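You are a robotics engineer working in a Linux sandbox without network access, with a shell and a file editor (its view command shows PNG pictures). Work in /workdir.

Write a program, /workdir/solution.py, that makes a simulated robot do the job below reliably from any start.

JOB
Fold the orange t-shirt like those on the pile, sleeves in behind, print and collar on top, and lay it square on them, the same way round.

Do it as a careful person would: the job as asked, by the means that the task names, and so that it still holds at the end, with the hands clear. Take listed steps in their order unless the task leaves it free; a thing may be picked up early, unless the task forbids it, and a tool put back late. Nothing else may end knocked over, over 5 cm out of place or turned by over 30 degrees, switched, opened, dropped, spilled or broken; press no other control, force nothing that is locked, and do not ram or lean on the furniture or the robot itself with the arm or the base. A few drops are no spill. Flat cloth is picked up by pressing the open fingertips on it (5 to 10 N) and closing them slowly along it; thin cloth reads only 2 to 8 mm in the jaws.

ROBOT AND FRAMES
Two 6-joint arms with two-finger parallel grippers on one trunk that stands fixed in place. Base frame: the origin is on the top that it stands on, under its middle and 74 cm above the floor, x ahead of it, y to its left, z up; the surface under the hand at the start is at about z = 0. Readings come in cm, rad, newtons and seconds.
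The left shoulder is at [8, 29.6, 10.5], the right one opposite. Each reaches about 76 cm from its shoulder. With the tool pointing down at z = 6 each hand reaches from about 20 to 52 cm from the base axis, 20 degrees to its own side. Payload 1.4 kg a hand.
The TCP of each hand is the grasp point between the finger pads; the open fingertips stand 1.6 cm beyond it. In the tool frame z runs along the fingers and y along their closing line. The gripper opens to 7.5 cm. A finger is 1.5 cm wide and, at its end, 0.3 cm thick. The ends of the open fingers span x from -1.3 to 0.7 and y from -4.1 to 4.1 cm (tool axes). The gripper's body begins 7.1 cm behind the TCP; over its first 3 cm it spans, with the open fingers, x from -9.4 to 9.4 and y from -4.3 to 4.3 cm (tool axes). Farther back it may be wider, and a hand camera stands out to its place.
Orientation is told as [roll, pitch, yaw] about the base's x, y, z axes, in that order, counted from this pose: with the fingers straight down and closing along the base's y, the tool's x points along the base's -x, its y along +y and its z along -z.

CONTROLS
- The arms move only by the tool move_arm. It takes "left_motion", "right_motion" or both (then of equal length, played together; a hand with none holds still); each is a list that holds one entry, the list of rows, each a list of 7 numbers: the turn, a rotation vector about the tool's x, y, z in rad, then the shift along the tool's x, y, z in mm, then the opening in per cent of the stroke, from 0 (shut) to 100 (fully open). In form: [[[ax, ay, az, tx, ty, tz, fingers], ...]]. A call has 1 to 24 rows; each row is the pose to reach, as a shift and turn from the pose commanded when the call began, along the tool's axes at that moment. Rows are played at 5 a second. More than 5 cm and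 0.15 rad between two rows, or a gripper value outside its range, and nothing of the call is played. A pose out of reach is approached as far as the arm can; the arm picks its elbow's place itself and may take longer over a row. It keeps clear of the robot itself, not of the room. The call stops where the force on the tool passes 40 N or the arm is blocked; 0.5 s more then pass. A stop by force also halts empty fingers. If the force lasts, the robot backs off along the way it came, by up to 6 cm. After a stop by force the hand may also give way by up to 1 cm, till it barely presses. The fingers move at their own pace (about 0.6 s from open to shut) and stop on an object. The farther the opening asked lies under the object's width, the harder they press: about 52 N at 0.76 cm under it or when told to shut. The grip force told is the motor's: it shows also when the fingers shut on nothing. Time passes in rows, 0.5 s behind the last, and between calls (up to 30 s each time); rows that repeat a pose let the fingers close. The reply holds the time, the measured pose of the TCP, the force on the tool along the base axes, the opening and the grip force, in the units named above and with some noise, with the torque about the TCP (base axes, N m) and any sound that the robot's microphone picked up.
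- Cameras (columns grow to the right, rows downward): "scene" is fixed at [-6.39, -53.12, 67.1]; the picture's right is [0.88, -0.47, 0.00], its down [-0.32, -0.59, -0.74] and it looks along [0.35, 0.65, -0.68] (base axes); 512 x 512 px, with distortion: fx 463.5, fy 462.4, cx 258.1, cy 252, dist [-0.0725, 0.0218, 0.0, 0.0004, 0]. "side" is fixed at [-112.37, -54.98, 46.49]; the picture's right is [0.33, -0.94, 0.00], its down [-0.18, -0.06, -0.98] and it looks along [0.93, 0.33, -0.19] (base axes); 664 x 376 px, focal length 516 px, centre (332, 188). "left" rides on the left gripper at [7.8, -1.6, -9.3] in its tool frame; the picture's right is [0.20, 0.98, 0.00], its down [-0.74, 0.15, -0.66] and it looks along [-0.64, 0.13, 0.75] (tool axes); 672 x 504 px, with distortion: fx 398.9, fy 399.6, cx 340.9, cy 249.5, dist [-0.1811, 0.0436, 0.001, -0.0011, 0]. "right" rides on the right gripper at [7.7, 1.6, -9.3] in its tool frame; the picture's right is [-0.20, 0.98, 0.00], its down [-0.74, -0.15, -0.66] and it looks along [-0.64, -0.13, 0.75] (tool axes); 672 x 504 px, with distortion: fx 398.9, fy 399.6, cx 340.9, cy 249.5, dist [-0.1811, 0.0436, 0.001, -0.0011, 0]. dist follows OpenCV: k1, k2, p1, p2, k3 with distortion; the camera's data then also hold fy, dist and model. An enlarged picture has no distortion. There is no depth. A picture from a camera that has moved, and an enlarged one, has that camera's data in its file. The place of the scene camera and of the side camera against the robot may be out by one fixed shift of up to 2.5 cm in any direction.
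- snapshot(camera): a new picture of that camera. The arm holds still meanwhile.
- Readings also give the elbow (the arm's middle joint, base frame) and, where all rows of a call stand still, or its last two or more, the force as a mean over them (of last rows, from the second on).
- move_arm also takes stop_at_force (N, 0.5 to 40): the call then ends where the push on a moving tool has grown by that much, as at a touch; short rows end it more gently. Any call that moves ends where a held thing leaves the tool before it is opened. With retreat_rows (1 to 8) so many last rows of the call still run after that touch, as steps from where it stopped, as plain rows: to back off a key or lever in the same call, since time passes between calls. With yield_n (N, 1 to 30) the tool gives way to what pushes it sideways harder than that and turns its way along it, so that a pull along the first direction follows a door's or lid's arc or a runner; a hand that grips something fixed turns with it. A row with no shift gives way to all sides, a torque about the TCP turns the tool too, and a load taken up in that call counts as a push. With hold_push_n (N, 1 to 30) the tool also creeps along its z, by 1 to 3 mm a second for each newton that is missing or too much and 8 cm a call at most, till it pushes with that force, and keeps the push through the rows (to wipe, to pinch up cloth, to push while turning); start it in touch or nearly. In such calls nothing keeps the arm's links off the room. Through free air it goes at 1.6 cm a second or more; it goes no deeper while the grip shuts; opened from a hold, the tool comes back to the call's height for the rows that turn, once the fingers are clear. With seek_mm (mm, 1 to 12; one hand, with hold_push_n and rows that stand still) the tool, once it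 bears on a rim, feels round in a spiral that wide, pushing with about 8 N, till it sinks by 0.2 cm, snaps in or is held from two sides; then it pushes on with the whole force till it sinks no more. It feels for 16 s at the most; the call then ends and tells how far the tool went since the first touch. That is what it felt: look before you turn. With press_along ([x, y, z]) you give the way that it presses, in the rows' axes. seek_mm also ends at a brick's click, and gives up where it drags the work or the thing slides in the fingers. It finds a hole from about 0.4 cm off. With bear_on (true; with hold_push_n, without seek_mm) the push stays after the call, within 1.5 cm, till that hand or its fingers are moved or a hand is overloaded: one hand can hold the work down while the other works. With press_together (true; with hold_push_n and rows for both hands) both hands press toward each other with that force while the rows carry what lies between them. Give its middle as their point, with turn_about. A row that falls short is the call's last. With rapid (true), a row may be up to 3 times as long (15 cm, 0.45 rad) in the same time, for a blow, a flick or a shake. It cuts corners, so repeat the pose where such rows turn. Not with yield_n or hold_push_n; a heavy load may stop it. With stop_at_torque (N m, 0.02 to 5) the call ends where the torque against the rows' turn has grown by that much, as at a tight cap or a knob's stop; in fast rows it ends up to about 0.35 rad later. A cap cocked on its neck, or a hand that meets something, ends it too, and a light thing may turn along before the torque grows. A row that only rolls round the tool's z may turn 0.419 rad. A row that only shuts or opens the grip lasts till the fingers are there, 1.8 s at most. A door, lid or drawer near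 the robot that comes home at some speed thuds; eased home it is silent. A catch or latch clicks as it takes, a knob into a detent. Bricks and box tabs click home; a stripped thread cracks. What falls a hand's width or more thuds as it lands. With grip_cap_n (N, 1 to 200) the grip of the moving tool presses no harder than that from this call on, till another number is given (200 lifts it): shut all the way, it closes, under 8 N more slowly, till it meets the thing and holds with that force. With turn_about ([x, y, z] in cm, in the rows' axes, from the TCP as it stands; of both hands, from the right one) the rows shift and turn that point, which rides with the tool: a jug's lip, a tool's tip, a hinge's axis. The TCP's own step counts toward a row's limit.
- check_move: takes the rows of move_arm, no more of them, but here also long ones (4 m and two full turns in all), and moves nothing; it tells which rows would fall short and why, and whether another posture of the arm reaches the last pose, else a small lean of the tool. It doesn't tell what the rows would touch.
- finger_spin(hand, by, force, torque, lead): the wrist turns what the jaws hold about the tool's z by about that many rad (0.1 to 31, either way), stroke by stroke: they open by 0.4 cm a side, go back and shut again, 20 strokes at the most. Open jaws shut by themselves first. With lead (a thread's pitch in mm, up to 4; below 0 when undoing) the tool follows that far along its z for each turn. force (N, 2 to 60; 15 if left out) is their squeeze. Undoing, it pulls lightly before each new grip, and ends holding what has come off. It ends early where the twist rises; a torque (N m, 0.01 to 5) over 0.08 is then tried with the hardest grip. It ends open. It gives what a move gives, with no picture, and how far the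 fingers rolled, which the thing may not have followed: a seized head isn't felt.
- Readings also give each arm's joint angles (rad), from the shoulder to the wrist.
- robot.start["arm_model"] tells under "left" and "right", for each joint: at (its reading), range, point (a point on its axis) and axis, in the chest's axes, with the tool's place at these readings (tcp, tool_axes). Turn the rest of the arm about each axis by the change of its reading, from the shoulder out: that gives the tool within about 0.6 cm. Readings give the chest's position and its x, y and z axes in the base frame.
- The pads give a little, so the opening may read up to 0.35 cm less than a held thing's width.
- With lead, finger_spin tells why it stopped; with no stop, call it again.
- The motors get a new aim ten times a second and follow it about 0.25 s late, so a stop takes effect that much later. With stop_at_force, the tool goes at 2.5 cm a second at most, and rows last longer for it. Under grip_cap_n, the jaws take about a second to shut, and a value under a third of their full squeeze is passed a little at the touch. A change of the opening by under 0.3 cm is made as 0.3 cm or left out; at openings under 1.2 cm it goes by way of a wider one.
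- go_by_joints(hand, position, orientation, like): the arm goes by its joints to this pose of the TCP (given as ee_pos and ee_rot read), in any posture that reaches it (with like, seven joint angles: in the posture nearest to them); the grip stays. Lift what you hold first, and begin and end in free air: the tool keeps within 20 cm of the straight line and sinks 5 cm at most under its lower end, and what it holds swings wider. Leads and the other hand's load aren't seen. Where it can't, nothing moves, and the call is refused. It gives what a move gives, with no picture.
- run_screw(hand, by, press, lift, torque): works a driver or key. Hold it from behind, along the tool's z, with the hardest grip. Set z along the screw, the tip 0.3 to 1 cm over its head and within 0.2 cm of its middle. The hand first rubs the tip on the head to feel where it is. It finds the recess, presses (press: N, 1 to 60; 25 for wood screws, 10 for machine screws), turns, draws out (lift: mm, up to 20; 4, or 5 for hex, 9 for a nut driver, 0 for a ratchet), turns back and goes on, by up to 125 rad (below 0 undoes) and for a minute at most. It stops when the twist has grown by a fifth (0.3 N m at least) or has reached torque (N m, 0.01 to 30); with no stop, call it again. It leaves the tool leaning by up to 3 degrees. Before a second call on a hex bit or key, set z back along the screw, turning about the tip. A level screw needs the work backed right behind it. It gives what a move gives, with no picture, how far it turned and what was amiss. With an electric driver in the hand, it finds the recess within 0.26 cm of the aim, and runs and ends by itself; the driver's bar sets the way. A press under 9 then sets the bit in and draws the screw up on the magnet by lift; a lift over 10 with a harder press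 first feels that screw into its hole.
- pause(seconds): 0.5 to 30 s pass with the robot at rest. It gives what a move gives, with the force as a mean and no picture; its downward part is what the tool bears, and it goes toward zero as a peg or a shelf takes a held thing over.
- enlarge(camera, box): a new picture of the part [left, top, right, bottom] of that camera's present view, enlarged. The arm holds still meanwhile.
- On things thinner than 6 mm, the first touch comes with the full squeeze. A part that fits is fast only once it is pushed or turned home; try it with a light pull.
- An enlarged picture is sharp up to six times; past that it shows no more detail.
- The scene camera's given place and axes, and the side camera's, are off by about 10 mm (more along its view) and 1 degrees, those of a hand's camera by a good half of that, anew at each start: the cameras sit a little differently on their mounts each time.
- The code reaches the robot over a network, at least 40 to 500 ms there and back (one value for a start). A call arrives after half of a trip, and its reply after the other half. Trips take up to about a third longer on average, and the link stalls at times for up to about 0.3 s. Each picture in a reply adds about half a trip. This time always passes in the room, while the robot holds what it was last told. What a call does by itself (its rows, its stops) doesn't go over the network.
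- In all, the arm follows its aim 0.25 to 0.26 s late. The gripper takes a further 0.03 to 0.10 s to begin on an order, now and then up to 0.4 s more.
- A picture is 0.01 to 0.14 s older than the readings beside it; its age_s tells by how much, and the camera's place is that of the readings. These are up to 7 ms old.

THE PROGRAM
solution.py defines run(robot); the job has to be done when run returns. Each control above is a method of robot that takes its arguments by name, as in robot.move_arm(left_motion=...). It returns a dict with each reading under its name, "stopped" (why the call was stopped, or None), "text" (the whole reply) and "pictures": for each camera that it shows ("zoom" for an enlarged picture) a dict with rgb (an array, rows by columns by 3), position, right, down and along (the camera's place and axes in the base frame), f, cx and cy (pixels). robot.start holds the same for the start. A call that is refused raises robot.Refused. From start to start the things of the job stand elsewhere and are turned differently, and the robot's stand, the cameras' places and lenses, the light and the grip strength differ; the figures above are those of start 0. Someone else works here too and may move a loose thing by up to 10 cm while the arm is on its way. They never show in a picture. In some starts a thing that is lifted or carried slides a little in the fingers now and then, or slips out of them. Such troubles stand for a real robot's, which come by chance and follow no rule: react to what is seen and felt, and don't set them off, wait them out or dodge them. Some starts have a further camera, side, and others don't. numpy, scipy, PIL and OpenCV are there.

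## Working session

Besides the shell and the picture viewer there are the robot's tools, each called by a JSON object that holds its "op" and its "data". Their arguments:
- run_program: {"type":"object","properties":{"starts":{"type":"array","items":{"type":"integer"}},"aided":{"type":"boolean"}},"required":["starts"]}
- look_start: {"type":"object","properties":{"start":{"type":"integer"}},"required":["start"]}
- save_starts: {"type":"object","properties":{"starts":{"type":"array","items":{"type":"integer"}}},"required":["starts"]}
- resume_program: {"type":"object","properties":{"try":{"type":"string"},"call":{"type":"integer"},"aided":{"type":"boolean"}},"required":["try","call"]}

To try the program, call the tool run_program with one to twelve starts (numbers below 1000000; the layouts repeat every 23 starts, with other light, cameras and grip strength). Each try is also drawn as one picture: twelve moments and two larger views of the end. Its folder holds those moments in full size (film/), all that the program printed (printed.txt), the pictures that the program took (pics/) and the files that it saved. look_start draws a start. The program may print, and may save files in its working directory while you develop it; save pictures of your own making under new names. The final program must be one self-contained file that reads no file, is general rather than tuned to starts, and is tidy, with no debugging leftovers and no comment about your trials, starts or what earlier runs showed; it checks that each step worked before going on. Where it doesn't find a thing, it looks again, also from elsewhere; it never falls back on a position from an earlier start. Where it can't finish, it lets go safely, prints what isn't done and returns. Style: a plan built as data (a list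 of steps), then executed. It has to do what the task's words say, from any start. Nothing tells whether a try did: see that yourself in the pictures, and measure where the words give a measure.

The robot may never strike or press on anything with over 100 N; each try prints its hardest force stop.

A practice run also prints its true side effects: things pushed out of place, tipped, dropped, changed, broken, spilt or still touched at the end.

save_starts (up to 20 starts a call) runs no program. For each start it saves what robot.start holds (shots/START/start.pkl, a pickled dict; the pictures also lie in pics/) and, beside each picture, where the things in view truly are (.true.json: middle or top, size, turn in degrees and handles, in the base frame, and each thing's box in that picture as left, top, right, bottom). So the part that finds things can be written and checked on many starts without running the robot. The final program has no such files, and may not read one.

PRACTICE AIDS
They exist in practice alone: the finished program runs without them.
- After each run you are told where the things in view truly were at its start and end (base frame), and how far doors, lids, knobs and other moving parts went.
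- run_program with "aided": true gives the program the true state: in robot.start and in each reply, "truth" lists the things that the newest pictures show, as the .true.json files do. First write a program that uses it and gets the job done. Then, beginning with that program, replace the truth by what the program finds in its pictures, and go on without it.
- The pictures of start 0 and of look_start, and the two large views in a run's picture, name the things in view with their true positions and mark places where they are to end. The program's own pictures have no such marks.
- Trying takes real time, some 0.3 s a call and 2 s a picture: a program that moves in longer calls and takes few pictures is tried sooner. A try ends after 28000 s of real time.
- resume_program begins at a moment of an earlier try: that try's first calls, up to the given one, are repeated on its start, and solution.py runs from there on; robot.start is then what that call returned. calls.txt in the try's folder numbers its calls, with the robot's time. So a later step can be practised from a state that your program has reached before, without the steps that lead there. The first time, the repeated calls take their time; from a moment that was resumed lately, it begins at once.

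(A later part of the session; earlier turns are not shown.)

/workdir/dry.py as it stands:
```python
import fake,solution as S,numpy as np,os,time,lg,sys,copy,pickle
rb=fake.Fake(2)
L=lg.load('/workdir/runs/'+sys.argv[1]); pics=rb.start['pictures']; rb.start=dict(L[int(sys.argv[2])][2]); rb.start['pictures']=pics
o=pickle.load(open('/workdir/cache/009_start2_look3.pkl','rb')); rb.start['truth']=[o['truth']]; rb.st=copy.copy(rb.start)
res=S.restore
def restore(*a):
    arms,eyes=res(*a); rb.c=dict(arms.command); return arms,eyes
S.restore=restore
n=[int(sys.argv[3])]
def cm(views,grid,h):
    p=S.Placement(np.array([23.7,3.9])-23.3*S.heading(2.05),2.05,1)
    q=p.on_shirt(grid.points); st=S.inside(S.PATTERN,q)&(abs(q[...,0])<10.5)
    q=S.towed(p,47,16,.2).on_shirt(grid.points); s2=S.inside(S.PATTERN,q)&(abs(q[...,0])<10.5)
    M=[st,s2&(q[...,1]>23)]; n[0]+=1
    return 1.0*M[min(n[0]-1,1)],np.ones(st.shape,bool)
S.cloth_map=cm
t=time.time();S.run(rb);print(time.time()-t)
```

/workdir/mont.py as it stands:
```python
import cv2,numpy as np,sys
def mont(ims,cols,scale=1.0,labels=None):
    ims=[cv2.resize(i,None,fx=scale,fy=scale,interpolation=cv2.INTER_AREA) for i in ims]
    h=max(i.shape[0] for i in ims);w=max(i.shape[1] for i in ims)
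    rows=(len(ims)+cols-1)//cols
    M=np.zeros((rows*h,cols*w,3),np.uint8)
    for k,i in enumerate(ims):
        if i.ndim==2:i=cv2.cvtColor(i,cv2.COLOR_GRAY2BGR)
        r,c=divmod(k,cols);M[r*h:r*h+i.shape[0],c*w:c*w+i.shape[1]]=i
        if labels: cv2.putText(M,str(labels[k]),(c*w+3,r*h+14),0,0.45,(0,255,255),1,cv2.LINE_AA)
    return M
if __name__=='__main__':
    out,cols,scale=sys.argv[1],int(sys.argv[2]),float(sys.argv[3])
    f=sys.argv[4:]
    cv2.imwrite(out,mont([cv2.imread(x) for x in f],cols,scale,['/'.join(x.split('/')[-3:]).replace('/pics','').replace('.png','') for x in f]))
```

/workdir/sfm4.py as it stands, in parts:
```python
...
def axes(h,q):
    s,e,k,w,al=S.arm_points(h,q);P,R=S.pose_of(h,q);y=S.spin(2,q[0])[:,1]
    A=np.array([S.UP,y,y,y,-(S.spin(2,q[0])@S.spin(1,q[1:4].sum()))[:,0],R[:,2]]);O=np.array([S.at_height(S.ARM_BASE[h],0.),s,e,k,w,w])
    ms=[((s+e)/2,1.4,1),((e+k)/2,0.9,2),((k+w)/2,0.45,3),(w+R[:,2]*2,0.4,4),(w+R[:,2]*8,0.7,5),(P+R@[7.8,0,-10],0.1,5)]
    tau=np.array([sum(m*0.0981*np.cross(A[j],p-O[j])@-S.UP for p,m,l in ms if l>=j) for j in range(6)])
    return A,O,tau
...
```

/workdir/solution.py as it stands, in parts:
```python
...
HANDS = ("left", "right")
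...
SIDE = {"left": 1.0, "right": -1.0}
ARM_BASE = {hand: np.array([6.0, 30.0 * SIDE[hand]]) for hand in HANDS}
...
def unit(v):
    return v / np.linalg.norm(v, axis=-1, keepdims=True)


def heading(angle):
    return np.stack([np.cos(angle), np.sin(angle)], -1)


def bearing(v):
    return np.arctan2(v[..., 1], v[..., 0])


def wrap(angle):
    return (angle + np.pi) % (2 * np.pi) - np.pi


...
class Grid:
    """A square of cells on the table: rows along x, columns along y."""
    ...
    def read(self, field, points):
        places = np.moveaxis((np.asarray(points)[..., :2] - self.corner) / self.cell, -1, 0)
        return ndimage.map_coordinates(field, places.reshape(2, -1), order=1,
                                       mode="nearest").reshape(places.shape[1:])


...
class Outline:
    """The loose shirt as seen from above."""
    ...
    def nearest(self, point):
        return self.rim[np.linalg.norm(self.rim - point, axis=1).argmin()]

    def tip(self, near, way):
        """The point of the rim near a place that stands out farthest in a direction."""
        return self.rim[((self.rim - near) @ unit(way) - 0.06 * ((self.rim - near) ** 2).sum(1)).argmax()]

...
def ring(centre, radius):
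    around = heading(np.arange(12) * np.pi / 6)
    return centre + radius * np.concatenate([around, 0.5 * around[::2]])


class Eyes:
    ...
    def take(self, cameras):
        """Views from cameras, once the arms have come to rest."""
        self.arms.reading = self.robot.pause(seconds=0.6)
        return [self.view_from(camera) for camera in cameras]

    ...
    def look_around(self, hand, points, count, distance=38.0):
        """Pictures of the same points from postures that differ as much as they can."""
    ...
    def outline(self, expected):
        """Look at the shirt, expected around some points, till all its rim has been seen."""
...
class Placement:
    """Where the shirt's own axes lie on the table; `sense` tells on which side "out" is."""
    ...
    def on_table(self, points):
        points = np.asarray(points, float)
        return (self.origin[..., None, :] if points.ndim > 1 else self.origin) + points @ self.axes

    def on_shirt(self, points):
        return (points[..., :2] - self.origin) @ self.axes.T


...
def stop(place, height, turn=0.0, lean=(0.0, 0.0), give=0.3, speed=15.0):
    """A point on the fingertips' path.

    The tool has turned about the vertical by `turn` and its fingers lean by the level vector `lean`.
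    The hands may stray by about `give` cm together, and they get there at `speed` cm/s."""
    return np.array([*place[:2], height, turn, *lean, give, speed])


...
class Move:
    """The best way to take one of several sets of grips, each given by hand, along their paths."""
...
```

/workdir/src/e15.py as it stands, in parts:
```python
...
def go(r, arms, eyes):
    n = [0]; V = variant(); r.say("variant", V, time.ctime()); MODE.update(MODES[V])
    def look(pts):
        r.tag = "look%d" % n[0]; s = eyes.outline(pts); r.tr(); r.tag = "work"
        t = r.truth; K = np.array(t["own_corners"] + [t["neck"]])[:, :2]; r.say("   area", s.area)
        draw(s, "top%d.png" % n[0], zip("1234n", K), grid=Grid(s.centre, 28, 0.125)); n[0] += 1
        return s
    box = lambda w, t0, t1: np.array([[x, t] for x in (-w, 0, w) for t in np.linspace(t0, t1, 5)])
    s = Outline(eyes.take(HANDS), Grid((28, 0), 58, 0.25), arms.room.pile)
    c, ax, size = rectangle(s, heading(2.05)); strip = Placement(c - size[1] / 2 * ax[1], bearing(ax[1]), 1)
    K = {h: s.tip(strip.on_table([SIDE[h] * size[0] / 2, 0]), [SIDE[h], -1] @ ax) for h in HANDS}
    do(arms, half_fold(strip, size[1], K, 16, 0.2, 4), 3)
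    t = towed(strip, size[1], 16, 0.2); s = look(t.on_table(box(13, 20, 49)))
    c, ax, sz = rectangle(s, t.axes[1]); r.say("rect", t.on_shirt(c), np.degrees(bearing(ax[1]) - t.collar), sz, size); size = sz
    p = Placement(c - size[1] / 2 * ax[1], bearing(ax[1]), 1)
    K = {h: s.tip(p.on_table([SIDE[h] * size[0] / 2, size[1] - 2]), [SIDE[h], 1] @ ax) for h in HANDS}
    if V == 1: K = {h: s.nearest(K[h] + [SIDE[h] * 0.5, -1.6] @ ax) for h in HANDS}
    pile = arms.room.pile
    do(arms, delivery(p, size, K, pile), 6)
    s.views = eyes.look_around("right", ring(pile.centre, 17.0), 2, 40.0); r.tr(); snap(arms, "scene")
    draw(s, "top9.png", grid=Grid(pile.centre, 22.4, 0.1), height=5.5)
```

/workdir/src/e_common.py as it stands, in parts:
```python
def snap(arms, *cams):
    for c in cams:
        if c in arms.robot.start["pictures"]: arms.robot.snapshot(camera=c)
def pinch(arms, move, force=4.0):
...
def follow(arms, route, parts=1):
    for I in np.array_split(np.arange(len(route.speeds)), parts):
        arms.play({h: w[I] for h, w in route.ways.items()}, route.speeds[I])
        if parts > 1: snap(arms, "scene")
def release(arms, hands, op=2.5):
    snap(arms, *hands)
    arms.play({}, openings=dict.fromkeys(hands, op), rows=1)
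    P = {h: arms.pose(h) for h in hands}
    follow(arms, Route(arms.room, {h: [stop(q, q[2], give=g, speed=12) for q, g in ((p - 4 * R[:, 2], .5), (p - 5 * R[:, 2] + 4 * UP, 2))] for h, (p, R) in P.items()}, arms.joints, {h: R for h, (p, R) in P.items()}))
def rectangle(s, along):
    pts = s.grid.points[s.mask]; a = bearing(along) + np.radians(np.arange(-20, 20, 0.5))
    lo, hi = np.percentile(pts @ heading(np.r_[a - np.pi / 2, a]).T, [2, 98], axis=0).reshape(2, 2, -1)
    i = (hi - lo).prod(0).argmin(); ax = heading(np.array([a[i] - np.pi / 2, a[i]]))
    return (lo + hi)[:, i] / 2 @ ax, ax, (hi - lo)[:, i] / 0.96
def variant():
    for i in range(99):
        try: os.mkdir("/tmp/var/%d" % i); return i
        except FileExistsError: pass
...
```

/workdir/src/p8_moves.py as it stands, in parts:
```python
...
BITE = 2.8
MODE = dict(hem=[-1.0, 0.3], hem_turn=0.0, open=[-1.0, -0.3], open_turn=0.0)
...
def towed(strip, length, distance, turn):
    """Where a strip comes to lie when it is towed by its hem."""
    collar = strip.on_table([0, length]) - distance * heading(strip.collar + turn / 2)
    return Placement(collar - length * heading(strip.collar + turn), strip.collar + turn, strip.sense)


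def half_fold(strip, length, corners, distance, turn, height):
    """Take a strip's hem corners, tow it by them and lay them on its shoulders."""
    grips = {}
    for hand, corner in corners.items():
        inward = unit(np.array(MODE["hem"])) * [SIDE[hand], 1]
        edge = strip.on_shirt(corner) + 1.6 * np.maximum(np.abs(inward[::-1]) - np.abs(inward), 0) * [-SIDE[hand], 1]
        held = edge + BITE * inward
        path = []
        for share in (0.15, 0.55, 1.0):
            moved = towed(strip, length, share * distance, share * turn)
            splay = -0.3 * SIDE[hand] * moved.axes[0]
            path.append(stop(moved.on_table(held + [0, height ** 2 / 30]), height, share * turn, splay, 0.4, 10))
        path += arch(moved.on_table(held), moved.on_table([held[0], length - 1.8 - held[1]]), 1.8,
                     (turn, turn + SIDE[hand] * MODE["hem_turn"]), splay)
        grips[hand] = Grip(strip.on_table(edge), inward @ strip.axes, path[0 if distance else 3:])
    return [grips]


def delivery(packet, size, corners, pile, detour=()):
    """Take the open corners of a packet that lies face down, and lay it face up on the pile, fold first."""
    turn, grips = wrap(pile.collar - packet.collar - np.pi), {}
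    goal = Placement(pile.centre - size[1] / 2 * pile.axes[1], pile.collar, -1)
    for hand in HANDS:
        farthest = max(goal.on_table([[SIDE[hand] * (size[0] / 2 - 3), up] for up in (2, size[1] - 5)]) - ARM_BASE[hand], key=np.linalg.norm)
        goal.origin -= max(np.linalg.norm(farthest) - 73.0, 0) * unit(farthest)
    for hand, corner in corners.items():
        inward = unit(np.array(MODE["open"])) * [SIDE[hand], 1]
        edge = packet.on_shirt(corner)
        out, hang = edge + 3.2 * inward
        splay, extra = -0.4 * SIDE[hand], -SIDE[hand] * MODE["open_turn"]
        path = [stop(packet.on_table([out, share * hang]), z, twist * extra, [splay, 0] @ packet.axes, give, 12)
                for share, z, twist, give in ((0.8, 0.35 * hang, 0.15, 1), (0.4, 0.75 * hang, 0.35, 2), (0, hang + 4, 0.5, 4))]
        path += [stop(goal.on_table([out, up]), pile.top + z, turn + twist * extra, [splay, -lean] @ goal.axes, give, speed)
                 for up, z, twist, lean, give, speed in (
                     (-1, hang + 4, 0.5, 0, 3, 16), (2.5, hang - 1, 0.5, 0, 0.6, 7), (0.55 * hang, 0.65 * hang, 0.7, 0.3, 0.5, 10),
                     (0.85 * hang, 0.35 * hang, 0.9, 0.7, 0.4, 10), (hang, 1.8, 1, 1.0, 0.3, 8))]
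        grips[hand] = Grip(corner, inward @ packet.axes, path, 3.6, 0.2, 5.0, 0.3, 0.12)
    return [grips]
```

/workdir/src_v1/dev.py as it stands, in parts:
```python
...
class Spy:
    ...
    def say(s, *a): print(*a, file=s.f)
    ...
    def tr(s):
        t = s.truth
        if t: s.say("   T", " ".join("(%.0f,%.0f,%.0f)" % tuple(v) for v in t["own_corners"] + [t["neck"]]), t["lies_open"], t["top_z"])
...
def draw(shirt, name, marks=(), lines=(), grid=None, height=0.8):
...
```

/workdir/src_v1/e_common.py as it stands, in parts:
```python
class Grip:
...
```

View /workdir/v/m.png

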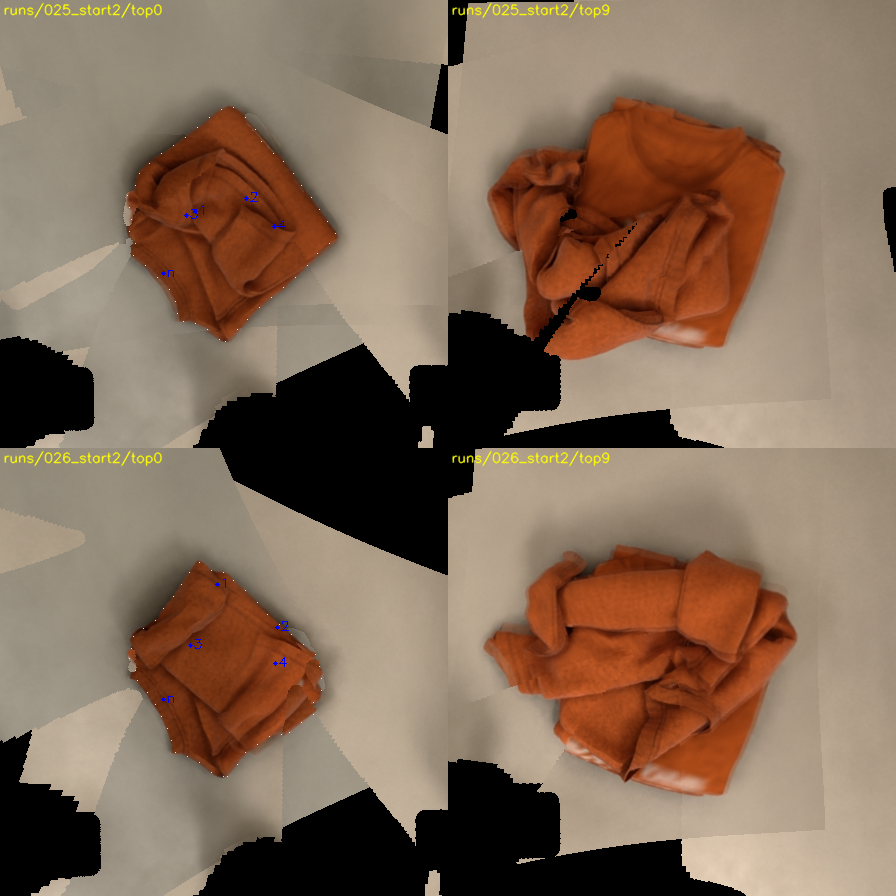

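```bash
cd /workdir; grep '^#' runs/025_start2/dev.txt | grep -v snap | sed -n '20,34p' | cut -c1-190; ls runs/025_start2/pics | grep png | tail -32 | tr '\n' ' '
```

```text
#35 work move real=128 t=355.0 L4(29.9,15.3,0.5) e(-0.7,0.2,1.2) F(0.4,-0.2,7.4) w4.88 R4(13.5,3.5,0.6) e(0.4,0.2,1.1) F(-1.0,3.5,11.7) w4.88 
#38 work move real=143 t=357.9 L7(29.8,13.7,0.5) e(-1.0,0.3,1.7) F(-6.9,6.1,7.0) w0.52 R7(14.5,3.5,0.4) e(-0.2,0.6,1.4) F(-4.5,-1.5,12.3) w0.55 
#39 work move real=151 t=359.4 L1(29.7,13.2,1.9) e(-0.1,-0.2,-0.4) F(-1.9,2.4,-2.9) w0.33 R1(15.2,3.8,1.8) e(0.1,-0.1,-0.5) F(-1.2,-0.5,-4.5) w0.33 
#42 work move real=169 t=362.7 L9(37.6,3.3,14.7) e(-0.1,-0.3,-0.9) F(1.3,0.5,-2.6) w0.3 R9(25.1,-7.1,17.5) e(0.4,0.2,-0.1) F(-1.2,0.1,-3.6) w0.33 
#44 work move real=181 t=365.4 L8(30.1,-11.4,21.0) e(-0.4,-0.0,0.1) F(-5.5,5.2,-4.0) w0.3 R8(21.1,-24.4,23.3) e(0.1,0.3,0.2) F(-0.9,2.0,3.9) w0.33 
#46 work move real=191 t=367.8 L6(21.1,-27.2,22.1) e(-0.4,-0.0,-0.1) F(-6.7,10.2,-4.7) w0.3 R6(17.5,-43.1,23.9) e(-0.1,0.1,-0.0) F(2.7,3.3,3.8) w0.33 
#48 work move real=201 t=370.2 L6(14.3,-34.6,21.4) e(-0.1,0.1,0.6) F(-5.1,13.0,-3.4) w0.3 R6(9.5,-50.8,22.7) e(0.0,0.0,-0.3) F(2.4,0.8,3.0) w0.33 
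#50 work move real=215 t=372.8 L7(21.2,-37.3,14.5) e(-0.2,-0.0,0.3) F(-1.1,3.1,1.0) w0.3 R7(17.2,-53.6,15.3) e(-0.2,0.1,-0.3) F(-5.2,1.9,-3.1) w0.33 
#52 work move real=233 t=375.7 L8(27.6,-39.5,6.0) e(-0.5,-0.2,0.2) F(-6.8,10.6,0.9) w0.3 R8(24.8,-56.3,5.7) e(-0.3,-0.1,-0.1) F(-6.7,4.4,-0.9) w0.33 
#56 work move real=251 t=378.1 L1(28.2,-39.9,7.1) e(0.1,-0.5,1.3) F(-2.8,4.7,1.4) w2.52 R1(25.0,-56.3,5.7) e(-0.1,-0.2,-0.1) F(-4.7,2.7,-0.8) w2.55 
#57 work move real=259 t=379.7 L4(28.4,-35.7,11.1) e(0.0,-0.2,-1.1) F(7.4,-13.8,-0.4) w2.52 R4(26.8,-57.3,13.7) e(0.1,-0.5,-0.5) F(-0.9,-1.0,-2.7) w2.55 
#58 work move real=262 t=383.1 L11(19.8,8.1,23.7) e(-0.1,-0.4,-0.1) F(0.2,-3.1,4.8) w2.52 
#59 work move real=264 t=384.9 R5(25.0,-43.3,27.5) e(-0.4,0.1,-0.1) F(-1.9,0.6,3.5) w7.51 
#60 work paus real=264 t=386.2 
#62 work move real=268 t=391.2 R19(26.5,-51.7,30.7) e(-0.4,-0.1,-0.1) F(-0.1,2.8,-6.6) w7.51 
257_left.png 258_right.png 263_left.png 264_right.png 267_left.png 268_right.png 271_scene.png 273_scene.png 275_scene.png 276_left.png 277_right.png 282_left.png 283_right.png 287_left.png 288_right.png 293_left.png 294_right.png 297_left.png 298_right.png 300_scene.png 302_scene.png 304_scene.png 306_scene.png 308_scene.png 310_scene.png 311_left.png 312_right.png 318_right.png 321_right.png 322_scene.png 
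```

```bash
cd /workdir; rm -f v/m.png; P=runs/025_start2/pics; python3 mont.py v/m.png 4 0.5 $P/293* $P/294* $P/297* $P/298* $P/300* $P/302* $P/304* $P/308* 2>&1 | tail -1; ls v/m.png || python3 mont.py v/m.png 4 0.55 $P/{293,294,297,298,300,302,304,308}*.png
```

```text
ls: cannot access 'v/m.png': No such file or directory
```

View /workdir/v/m.png

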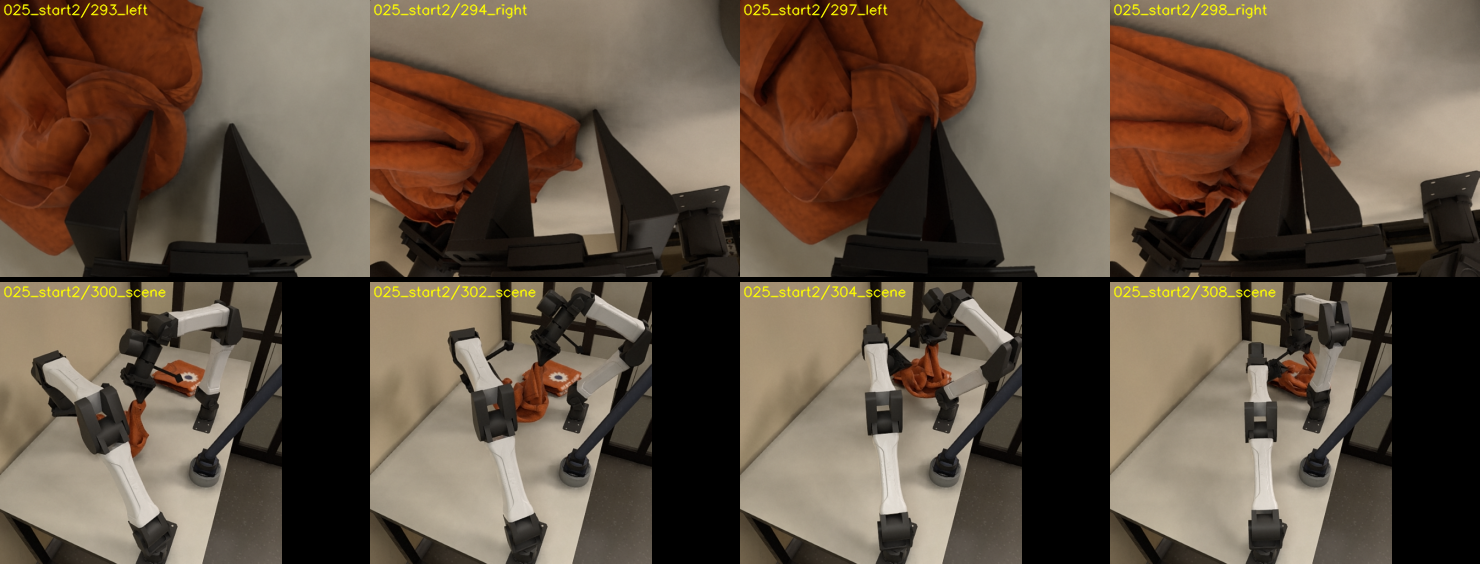

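```bash
cd /workdir; python3 - <<'EOF'
s=open('src/e15.py').read()
s=s.replace("s = Outline(eyes.take(HANDS), Grid((28, 0), 58, 0.25), arms.room.pile)","s = look(Placement((23.7, 3.9), 2.05, 1).on_table(box(12, -25, 25)))")
s=s.replace("    p = Placement(c - size[1] / 2 * ax[1], bearing(ax[1]), 1)\n","    if V == 1: return\n    p = Placement(c - size[1] / 2 * ax[1], bearing(ax[1]), 1)\n")
open('src/e15.py','w').write(s)
EOF
cat src/p[1-9]*.py src/dev.py src/e_common.py src/e15.py > solution.py;cd /tmp/dry; rm -rf /tmp/var/* log.pkl; for i in 0 1; do START=2 python3 /workdir/dry.py 024_start2 52 0; grep -v '^#' dev.txt | grep -v "  T"; done; rm -rf /tmp/var/*
```

```text
3.3232104778289795
variant 0 Thu Dec 24 07:35:16 2026
   area 971.375
   move 1.5
   area 488.25
rect [ 0.21203595 34.71307134] -2.0000000000000027 [20.92481325 23.39415624] [20.96979933 46.27446424]
   move 7.8
2.3792107105255127
variant 1 Thu Dec 24 07:35:20 2026
   area 971.375
   move 1.0
   area 488.25
rect [ 0.21203595 34.71307134] -2.0000000000000027 [20.92481325 23.39415624] [20.96979933 46.27446424]
```

{"op": "resume_program", "data": {"try": "024_start2", "call": 215, "aided": true}}

```text
start 2: the program ran to its end; ended at 387 s after 62 calls; force stops 0; side effects: none; picture: runs/027_start2/film.png
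truly, at the start (base frame, cm): orange t-shirt middle [19.9, -1.0, 2.6], its own corners (two of the hem, then the upper outer ends) [[15.3, 0.6, 0.2], [20.7, -2.3, 2.7], [10.2, 7.0, 0.2], [17.8, -9.5, 0.1]], the middle of its top edge [27.0, 9.5, 0.3], 20% lying open; folded orange t-shirt middle [23.3, -51.9, 3.1], turned -107.0 degrees; folded orange t-shirt middle [23.2, -51.6, 1.0], turned -109.0 degrees
truly, at the end (base frame, cm): orange t-shirt middle [21.6, -43.7, 4.4], its own corners (two of the hem, then the upper outer ends) [[36.0, -40.6, 1.3], [24.8, -32.4, 0.9], [18.0, -49.5, 4.2], [21.6, -47.7, 4.2]], the middle of its top edge [32.7, -50.4, 5.0], 28% lying open; folded orange t-shirt middle [23.3, -51.9, 3.1], turned -107.0 degrees
```

{"op": "resume_program", "data": {"try": "024_start2", "call": 215, "aided": true}}

```text
start 2: the program ran to its end; ended at 345 s after 28 calls; force stops 0; side effects: none; picture: runs/028_start2/film.png
truly, at the start (base frame, cm): orange t-shirt middle [19.9, -1.0, 2.6], its own corners (two of the hem, then the upper outer ends) [[15.3, 0.6, 0.2], [20.7, -2.3, 2.7], [10.2, 7.0, 0.2], [17.8, -9.5, 0.1]], the middle of its top edge [27.0, 9.5, 0.3], 20% lying open; folded orange t-shirt middle [23.3, -51.9, 3.1], turned -107.0 degrees; folded orange t-shirt middle [23.2, -51.6, 1.0], turned -109.0 degrees
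truly, at the end (base frame, cm): orange t-shirt middle [27.9, 2.3, 1.3], its own corners (two of the hem, then the upper outer ends) [[31.8, 9.7, 4.2], [22.2, 8.0, 2.6], [25.7, 8.8, 1.2], [25.6, -1.6, 1.9]], the middle of its top edge [18.3, 10.9, 0.2], 29% lying open
```

```bash
cd /workdir; grep -hv '^#' runs/02[78]_start2/dev.txt; rm -f v/m.png; python3 mont.py v/m.png 3 1 runs/02[78]_start2/top[19].png
```

```text
variant 0 Thu Dec 24 07:35:33 2026
   T (41,-14,1) (32,-17,1) (22,18,2) (18,8,3) (16,24,0) 0.53 3.7
   area 946.4375
   move 1.6
   T (31,14,2) (24,5,1) (28,9,1) (27,-2,2) (21,12,0) 0.31 4.7
   area 573.5
rect [ 0.30031214 35.53464534] -2.9999999999999916 [22.95567339 25.5324223 ] [20.81981329 45.72242616]
   move 8.5
   T (36,-41,1) (25,-32,1) (18,-50,4) (22,-48,4) (33,-50,5) 0.28 8.4
variant 1 Thu Dec 24 07:40:41 2026
   T (41,-14,1) (32,-17,1) (22,18,2) (18,8,3) (16,24,0) 0.53 3.7
   area 948.0
   move 0.9
   T (32,10,4) (22,8,3) (26,9,1) (26,-2,2) (18,11,0) 0.29 5.1
   area 519.5
rect [-1.08420878 37.79915673] 7.499999999999991 [22.96713007 23.39485422] [20.84970934 45.75328595]
```

View /workdir/v/m.png

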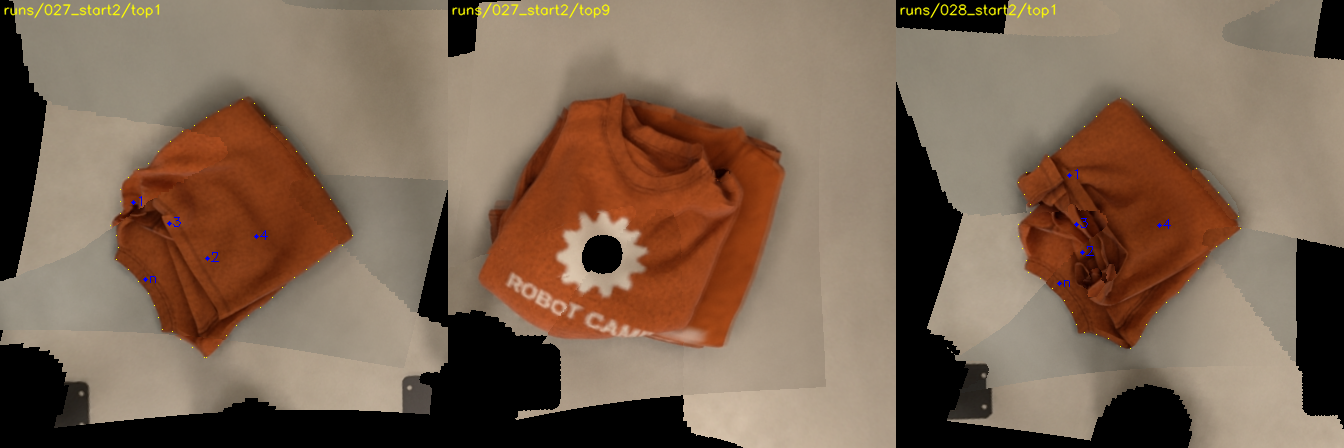

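```bash
cd /workdir
python3 - <<'EOF'
s=open('src/p8_moves.py').read()
s=s.replace("length - 1.8 - held[1]","length + 0.3 - held[1]").replace("held = edge + BITE * inward\n        path = []","held = edge + MODE['bite'] * inward\n        path = []").replace("path[0 if distance else 3:])","path[0 if distance else 3:], MODE['bite'])")
open('src/p8_moves.py','w').write(s)
EOF
cat >> src/e_common.py <<'EOF'
def do(arms, options, parts=1):
    move = Move(arms.room, options); arms.robot.say("   move", round(move.cost, 1)); pinch(arms, move); follow(arms, move.route, parts); release(arms, move.grips)
box = lambda w, t0, t1: np.array([[x, t] for x in (-w, 0, w) for t in np.linspace(t0, t1, 5)])
def looker(r, eyes):
    n = [0]
    def look(pts):
        r.tag = "look%d" % n[0]; s = eyes.outline(pts); r.tr(); r.tag = "work"
        t = r.truth; K = np.array(t["own_corners"] + [t["neck"]])[:, :2]; r.say("   area", s.area)
        draw(s, "top%d.png" % n[0], zip("1234n", K), grid=Grid(s.centre, 28, 0.125)); n[0] += 1
        return s
    return look
EOF
cat > src/e16.py <<'EOF'
BASE = "024_start2"
def go(r, arms, eyes):
    V = variant(); r.say("variant", V, time.ctime()); look = looker(r, eyes)
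    s = look(Placement((23.7, 3.9), 2.05, 1).on_table(box(12, -25, 25)))
    c, ax, size = rectangle(s, heading(2.05)); strip = Placement(c - size[1] / 2 * ax[1], bearing(ax[1]), 1); G = {}
    for h in HANDS:
        e = s.tip(strip.on_table([SIDE[h] * size[0] / 2, 0]), [SIDE[h], -1] @ ax); d = unit([-SIDE[h], 1] @ ax); q = strip.on_shirt(e + 2.0 * d)
        G[h] = Grip(e, d, [stop(towed(strip, size[1], 13 * k, 0.3 * k).on_table(q), z, 0.3 * k, speed=10) for k, z in ((0.2, 1.8), (0.6, 1.5), (0.95, 1.5), (1, 0.6))], 2.0)
    do(arms, [G]); t = towed(strip, size[1], 13, 0.3)
    s = look(t.on_table(box(12, -2, 49)))
    c, ax, size = rectangle(s, -t.axes[1]); strip = Placement(c - size[1] / 2 * ax[1], bearing(ax[1]), -1); ax = strip.axes
    r.say("rect", t.on_shirt(c), np.degrees(wrap(bearing(-ax[1]) - t.collar)), size)
    K = {h: s.tip(strip.on_table([SIDE[h] * size[0] / 2, 2.5]), [SIDE[h], -0.7] @ ax) for h in HANDS}
    MODE.update(hem=[-1, 1], hem_turn=1.3, bite=2.2)
    do(arms, half_fold(strip, size[1], K, 0, 0, 4), 3)
    s = look(strip.on_table(box(13, 20, 49)))
    c, ax, sz = rectangle(s, ax[1]); r.say("rect", c, np.degrees(bearing(ax[1])), sz)
EOF
cat src/p[1-9]*.py src/dev.py src/e_common.py src/e16.py > solution.py; sed -i 's/M=\[st,s2&(q\[...,1\]>23)\]/M=[st,s2,s2\&(q[...,1]<23)]/; s/min(n\[0\]-1,1)/min(n[0]-1,2)/; s/47,16,.2/47,13,.3/' dry.py; cd /tmp/dry; rm -rf /tmp/var/* log.pkl; START=2 python3 /workdir/dry.py 024_start2 52 0; grep -v '^#' dev.txt | grep -v "  T"; rm -rf /tmp/var/*
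```

```text
3.5742347240448
variant 0 Thu Dec 24 07:44:55 2026
   area 971.375
   move 1.9
   area 971.9375
rect [ 0.32359641 23.14468833] 1.0000000000000142 [20.92132872 46.37109437]
   move 1.3
   area 483.3125
rect [ 45.35833332 -10.83319036] -47.354918144256565 [20.99149823 22.98748381]
```

{"op": "resume_program", "data": {"try": "024_start2", "call": 215, "aided": true}}

```text
start 2: the program ran to its end; ended at 363 s after 47 calls; force stops 0; side effects: none; picture: runs/029_start2/film.png
truly, at the start (base frame, cm): orange t-shirt middle [19.9, -1.0, 2.6], its own corners (two of the hem, then the upper outer ends) [[15.3, 0.6, 0.2], [20.7, -2.3, 2.7], [10.2, 7.0, 0.2], [17.8, -9.5, 0.1]], the middle of its top edge [27.0, 9.5, 0.3], 20% lying open; folded orange t-shirt middle [23.3, -51.9, 3.1], turned -107.0 degrees; folded orange t-shirt middle [23.2, -51.6, 1.0], turned -109.0 degrees
truly, at the end (base frame, cm): orange t-shirt middle [46.0, -10.0, 1.4], its own corners (two of the hem, then the upper outer ends) [[62.6, -14.5, 1.3], [51.2, -21.1, 0.5], [41.3, -17.3, 0.9], [47.3, -3.9, 0.9]], the middle of its top edge [54.4, -15.6, 1.3], 32% lying open; folded orange t-shirt middle [23.3, -51.9, 3.1], turned -107.0 degrees; folded orange t-shirt middle [23.2, -51.6, 1.0], turned -109.0 degrees
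```

```bash
cd /workdir; grep -hv '^#' runs/029_start2/dev.txt; rm -f v/m.png; python3 mont.py v/m.png 3 1.3 runs/029_start2/top[12].png
```

```text
variant 0 Thu Dec 24 07:45:15 2026
   T (41,-14,1) (32,-17,1) (22,18,2) (18,8,3) (16,24,0) 0.53 3.7
   area 944.875
   move 1.6
   T (61,-14,2) (50,-20,1) (27,10,2) (28,-1,3) (20,13,0) 0.55 3.8
   area 965.9375
rect [-0.69549563 23.9470975 ] 6.000000000000009 [20.73122477 46.94765271]
   move 1.4
   T (63,-14,1) (51,-21,0) (41,-17,1) (47,-4,1) (54,-16,1) 0.32 4.5
   area 561.875
rect [ 46.54272948 -10.37990389] -42.85491814425657 [23.11350894 24.62363289]
```

View /workdir/v/m.png

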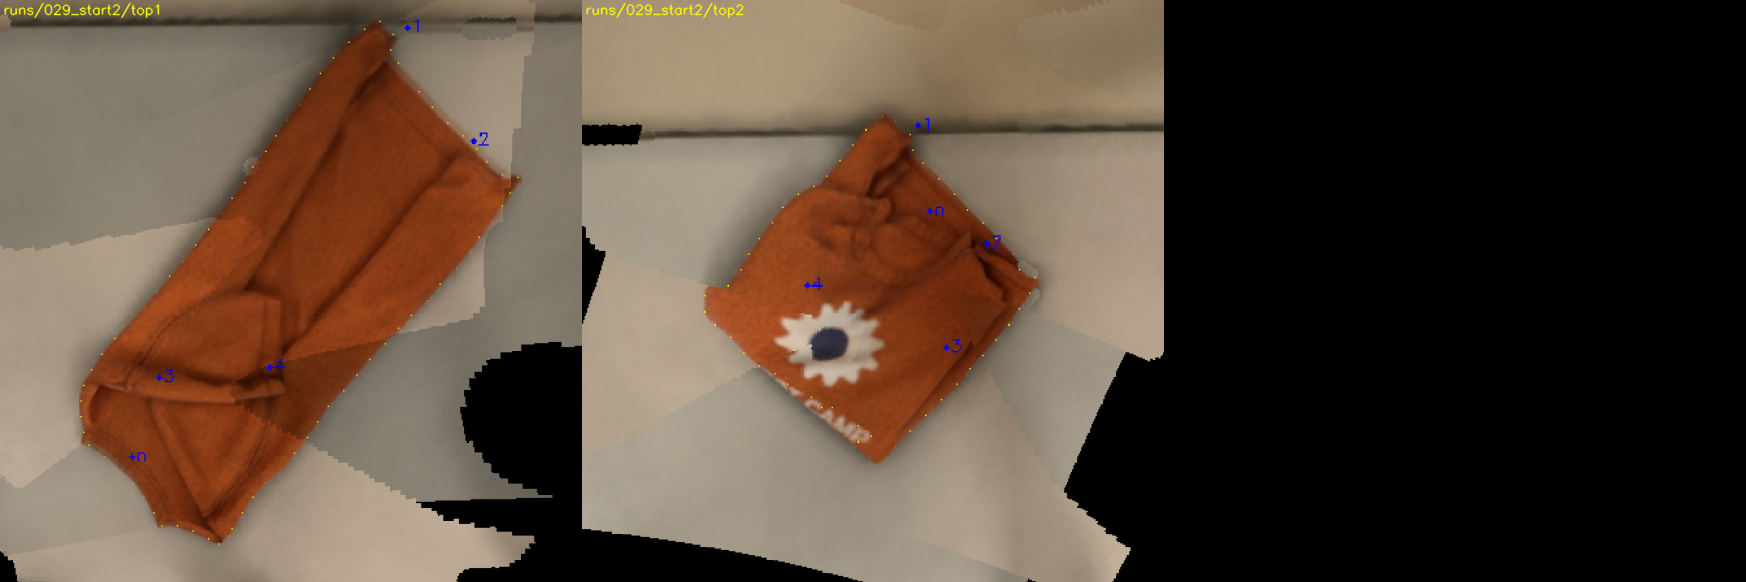

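```bash
cd /workdir
python3 - <<'EOF'
s=open('src/p8_moves.py').read()
s=s.replace("length + 0.3 - held[1]","length + 2.8 - held[1]")
s=s[:s.index("def delivery")]+'''def delivery(packet, size, corners, pile):
    """Take a packet's open corners, and lay it on the pile, fold first."""
    turn, grips = wrap(pile.collar - packet.collar), {}
    goal = Placement(pile.centre - size[1] / 2 * pile.axes[1], pile.collar, -1)
    for hand in HANDS:
        farthest = max(goal.on_table([[SIDE[hand] * (size[0] / 2 - 3), up] for up in (2, size[1] - 4)]) - ARM_BASE[hand], key=np.linalg.norm)
        goal.origin -= max(np.linalg.norm(farthest) - 75.0, 0) * unit(farthest)
    for hand, corner in corners.items():
        inward = unit(np.array(MODE["open"])) * [SIDE[hand], 1]
        out, hang = packet.on_shirt(corner) + 3.2 * inward
        splay, extra = -0.4 * SIDE[hand], -SIDE[hand] * MODE["open_turn"]
        path = [stop(packet.on_table([out, share * hang]), z, twist * extra, [splay, lean] @ packet.axes, give, 12)
                for share, z, twist, lean, give in ((0.9, 0.4 * hang, 0.3, 0, 1), (0.6, 0.85 * hang, 0.7, 0.2, 2), (0.4, hang + 4, 1, 0.3, 4))]
        path += [stop(goal.on_table([out, up]), pile.top + z, turn + twist * extra, [splay, lean] @ goal.axes, give, speed)
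                 for up, z, twist, lean, give, speed in (
                     (-1, hang + 4, 1, 0.3, 3, 16), (2.5, hang - 1, 1, 0.3, 0.6, 7), (0.55 * hang, 0.65 * hang, 0.7, 0.2, 0.5, 10),
                     (0.85 * hang, 0.35 * hang, 0.3, 0, 0.4, 10), (hang, 3.0, 0, 0, 0.3, 8), (hang - 0.5, 1.0, 0, 0, 0.3, 8))]
        grips[hand] = Grip(corner, inward @ packet.axes, path, 3.8, 0.2, 5.2, 0.3, 0.12)
    return [grips]
'''
open('src/p8_moves.py','w').write(s)
s=open('src/e16.py').read()
s=s.replace("13 * k, 0.3 * k).on_table(q), z, 0.3 * k","13 * k, 0.15 * k).on_table(q), z, 0.15 * k").replace("13, 0.3)","13, 0.15)")
s=s.replace("s.tip(strip.on_table([SIDE[h] * size[0] / 2, 2.5]), [SIDE[h], -0.7] @ ax)","s.nearest(strip.on_table([SIDE[h] * (size[0] / 2 + 0.5), 1.2]))")
s=s.replace("K, 0, 0, 4), 3)","K, 5, 0, 3), 1); strip = towed(strip, size[1], 5, 0)")
open('src/e16.py','w').write(s)
EOF
cat >> src/e16.py <<'EOF'
    p = Placement(c - sz[1] / 2 * ax[1], bearing(ax[1]), -1); ax = p.axes; G = {}
    for h in HANDS:
        e = s.tip(p.on_table([SIDE[h] * sz[0] / 2, 0]), [SIDE[h], -1] @ ax); d = unit([-SIDE[h], 1] @ ax); q = e + 3.0 * d
        G[h] = Grip(e, d, [stop(q + k * np.array([-10, 8]), z, speed=10) for k, z in ((0.3, 3), (0.95, 3), (1, 0.6))], 3.0)
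    do(arms, [G]); s = look(ring(c + [-10, 8], 17.))
    c, ax, sz = rectangle(s, ax[1]); r.say("rect", c, np.degrees(bearing(ax[1])), sz)
EOF
cat src/p[1-9]*.py src/dev.py src/e_common.py src/e16.py > solution.py; sed -i 's/47,13,.3/47,13,.17/' dry.py; cd /tmp/dry; rm -rf /tmp/var/* log.pkl; START=2 python3 /workdir/dry.py 024_start2 52 0; grep -v '^#' dev.txt | grep -v "  T"; rm -rf /tmp/var/*
```

```text
4.760462760925293
variant 0 Thu Dec 24 07:49:01 2026
   area 971.375
   move 1.4
   area 971.5625
rect [ 0.84000166 23.16068983] 0.49999999999999434 [20.97051898 46.28328925]
   move 1.1
   area 482.9375
rect [ 41.18725325 -14.33172709] -50.4492850712189 [20.97550883 22.97904118]
   move 0.7
   area 482.9375
rect [ 41.18725325 -14.33172709] -50.4492850712189 [20.97550883 22.97904118]
```

{"op": "resume_program", "data": {"try": "024_start2", "call": 215, "aided": true}}

```text
start 2: the program ran to its end; ended at 383 s after 62 calls; force stops 0; side effects: none; picture: runs/030_start2/film.png
truly, at the start (base frame, cm): orange t-shirt middle [19.9, -1.0, 2.6], its own corners (two of the hem, then the upper outer ends) [[15.3, 0.6, 0.2], [20.7, -2.3, 2.7], [10.2, 7.0, 0.2], [17.8, -9.5, 0.1]], the middle of its top edge [27.0, 9.5, 0.3], 20% lying open; folded orange t-shirt middle [23.3, -51.9, 3.1], turned -107.0 degrees; folded orange t-shirt middle [23.2, -51.6, 1.0], turned -109.0 degrees
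truly, at the end (base frame, cm): orange t-shirt middle [29.6, -5.2, 1.3], its own corners (two of the hem, then the upper outer ends) [[42.6, -12.5, 1.3], [33.5, -16.8, 0.5], [28.6, -11.9, 1.6], [27.6, 3.3, 1.2]], the middle of its top edge [37.3, -12.3, 0.9], 30% lying open
```

```bash
cd /workdir; grep -hv '^#' runs/030_start2/dev.txt; rm -f v/m.png; python3 mont.py v/m.png 3 1.2 runs/030_start2/top[123].png; grep pause runs/030_start2/calls.txt | tail -4
```

```text
variant 0 Thu Dec 24 07:49:23 2026
   T (41,-14,1) (32,-17,1) (22,18,2) (18,8,3) (16,24,0) 0.53 3.7
   area 948.0
   move 1.4
   T (53,-19,1) (44,-24,1) (24,8,2) (24,-2,3) (17,12,0) 0.54 3.8
   area 963.625
rect [-1.36866268 24.12451197] 8.49999999999998 [20.63088969 46.71371645]
   move 2.0
   T (52,-19,1) (44,-24,0) (38,-19,2) (37,-3,2) (47,-20,1) 0.3 4.4
   area 520.25
rect [ 39.12322678 -12.99668228] -44.949285071218924 [22.65230216 23.39636908]
   move 0.5
   T (43,-12,1) (34,-17,0) (29,-12,2) (28,3,1) (37,-12,1) 0.3 3.7
   area 510.1875
rect [29.55149901 -5.66686175] -49.949285071218924 [21.94675457 23.96052249]
217 307.4 s pause
236 330.7 s pause
256 359.1 s pause
275 382.6 s pause
```

View /workdir/v/m.png

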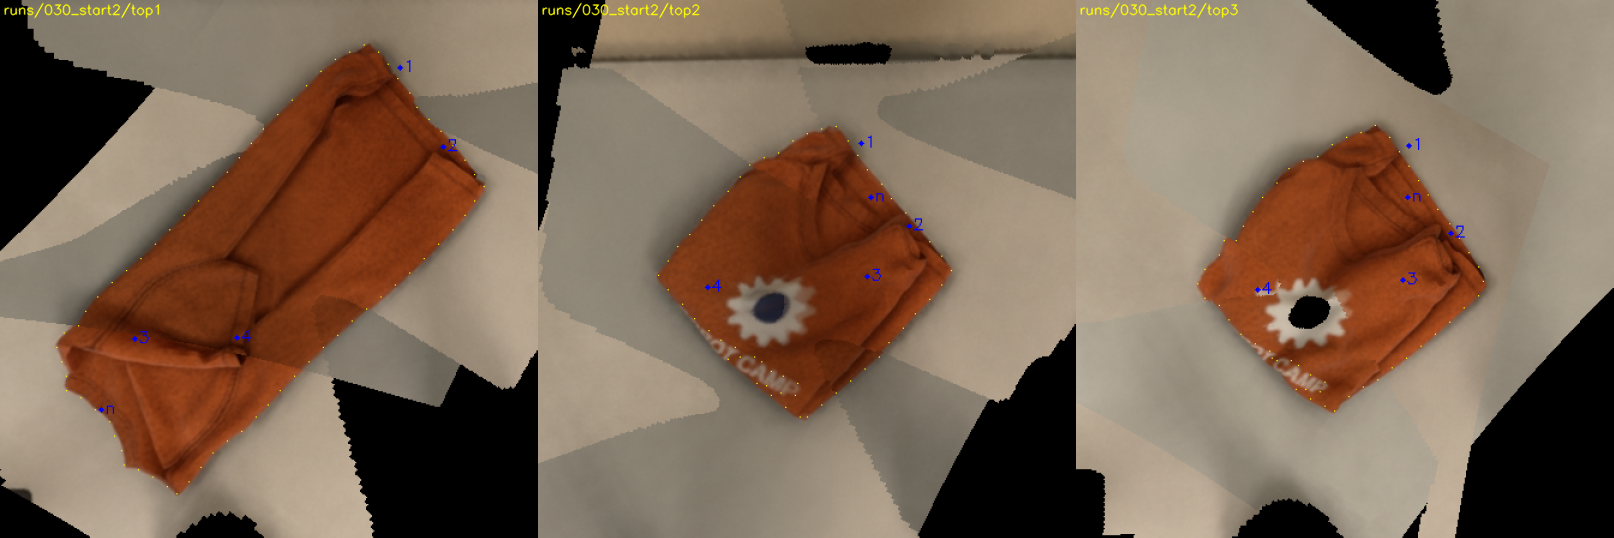

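```bash
cd /workdir
cat > src/e17.py <<'EOF'
BASE = "030_start2"
def go(r, arms, eyes):
    V = variant(); r.say("variant", V, time.ctime()); look = looker(r, eyes); pile = arms.room.pile
    s = look(ring(np.array([29.5, -5.7]), 17.))
    c, ax, size = rectangle(s, heading(-0.87)); p = Placement(c - size[1] / 2 * ax[1], bearing(ax[1]), -1); ax = p.axes
    if V == 0:
        MODE.update(open=[-1, -0.2], open_turn=0.0)
        G = delivery(p, size, {h: s.nearest(p.on_table([SIDE[h] * (size[0] / 2 + 1), size[1] - 4.3])) for h in HANDS}, pile)
    if V == 1:
        MODE.update(open=[-1, -1], open_turn=0.7)
        G = delivery(p, size, {h: s.nearest(p.on_table([SIDE[h] * size[0] / 2, size[1]])) + 2.2 * unit([-SIDE[h], -1] @ ax) for h in HANDS}, pile)
        for g in G[0].values(): g.point = g.point - 1.0 * g.inward; g.opening = 7.2
    if V == 2:
        e = s.nearest(p.on_table([-size[0] / 2, size[1]])); d = unit(c - e)
        G = [{"right": Grip(e, d, [stop(q, z, speed=10) for q, z in ((e, 4), ([27, -38], 7), ([24, -60], 6.5), ([23.8, -62], 5))], 6.0, 0.2, 7.2, 0.3, 0.1)}]
    do(arms, G, 4)
    s.views = eyes.look_around("right", ring(pile.centre, 17.0), 2, 40.0); r.tr(); snap(arms, "scene")
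    draw(s, "top9.png", grid=Grid(pile.centre, 22.4, 0.1), height=5.5)
EOF
python3 - <<'EOF'
s=open('/workdir/dry.py').read()
i=s.index('def cm(');j=s.index('S.cloth_map=cm')
s=s[:i]+'''def cm(views,grid,h):
    q=S.Placement((29.5,-5.7),-.87,1).on_shirt(grid.points); st=(abs(q)<[11,12]).all(-1)
    return 1.0*st,np.ones(st.shape,bool)
'''+s[j:]
open('/workdir/dry.py','w').write(s)
EOF
cat src/p[1-9]*.py src/dev.py src/e_common.py src/e17.py > solution.py; cd /tmp/dry; rm -rf /tmp/var/* log.pkl; for i in 0 1 2; do START=2 python3 /workdir/dry.py 030_start2 60 0; grep -v '^#' dev.txt | grep -v "  T"; done; rm -rf /tmp/var/*
```

```text
2.049124002456665
variant 0 Thu Dec 24 07:54:09 2026
   area 527.9375
   move 1.2
2.0002591609954834
variant 1 Thu Dec 24 07:54:12 2026
   area 527.9375
   move 4.2
1.4092552661895752
variant 2 Thu Dec 24 07:54:14 2026
   area 527.9375
   move 0.1
```

{"op": "resume_program", "data": {"try": "030_start2", "call": 275, "aided": true}}

```text
start 2: the program ran to its end; ended at 433 s after 34 calls; force stops 0; side effects: none; picture: runs/031_start2/film.png
truly, at the start (base frame, cm): orange t-shirt middle [19.9, -1.0, 2.6], its own corners (two of the hem, then the upper outer ends) [[15.3, 0.6, 0.2], [20.7, -2.3, 2.7], [10.2, 7.0, 0.2], [17.8, -9.5, 0.1]], the middle of its top edge [27.0, 9.5, 0.3], 20% lying open; folded orange t-shirt middle [23.3, -51.9, 3.1], turned -107.0 degrees; folded orange t-shirt middle [23.2, -51.6, 1.0], turned -109.0 degrees
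truly, at the end (base frame, cm): orange t-shirt middle [21.0, -44.8, 4.1], its own corners (two of the hem, then the upper outer ends) [[37.5, -41.6, 1.3], [29.7, -52.9, 4.7], [22.8, -51.4, 5.7], [15.5, -37.5, 2.0]], the middle of its top edge [31.6, -46.1, 5.8], 29% lying open; folded orange t-shirt middle [23.3, -51.9, 3.1], turned -107.0 degrees
```

{"op": "resume_program", "data": {"try": "030_start2", "call": 275, "aided": true}}

```text
start 2: the program ran to its end; ended at 435 s after 34 calls; force stops 0; side effects: none; picture: runs/032_start2/film.png
truly, at the start (base frame, cm): orange t-shirt middle [19.9, -1.0, 2.6], its own corners (two of the hem, then the upper outer ends) [[15.3, 0.6, 0.2], [20.7, -2.3, 2.7], [10.2, 7.0, 0.2], [17.8, -9.5, 0.1]], the middle of its top edge [27.0, 9.5, 0.3], 20% lying open; folded orange t-shirt middle [23.3, -51.9, 3.1], turned -107.0 degrees; folded orange t-shirt middle [23.2, -51.6, 1.0], turned -109.0 degrees
truly, at the end (base frame, cm): orange t-shirt middle [20.8, -46.5, 4.9], its own corners (two of the hem, then the upper outer ends) [[35.2, -41.9, 4.5], [27.5, -52.5, 5.2], [21.4, -53.3, 5.5], [16.0, -39.1, 4.1]], the middle of its top edge [30.9, -46.7, 6.2], 27% lying open; folded orange t-shirt middle [23.3, -51.9, 3.1], turned -107.0 degrees
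```

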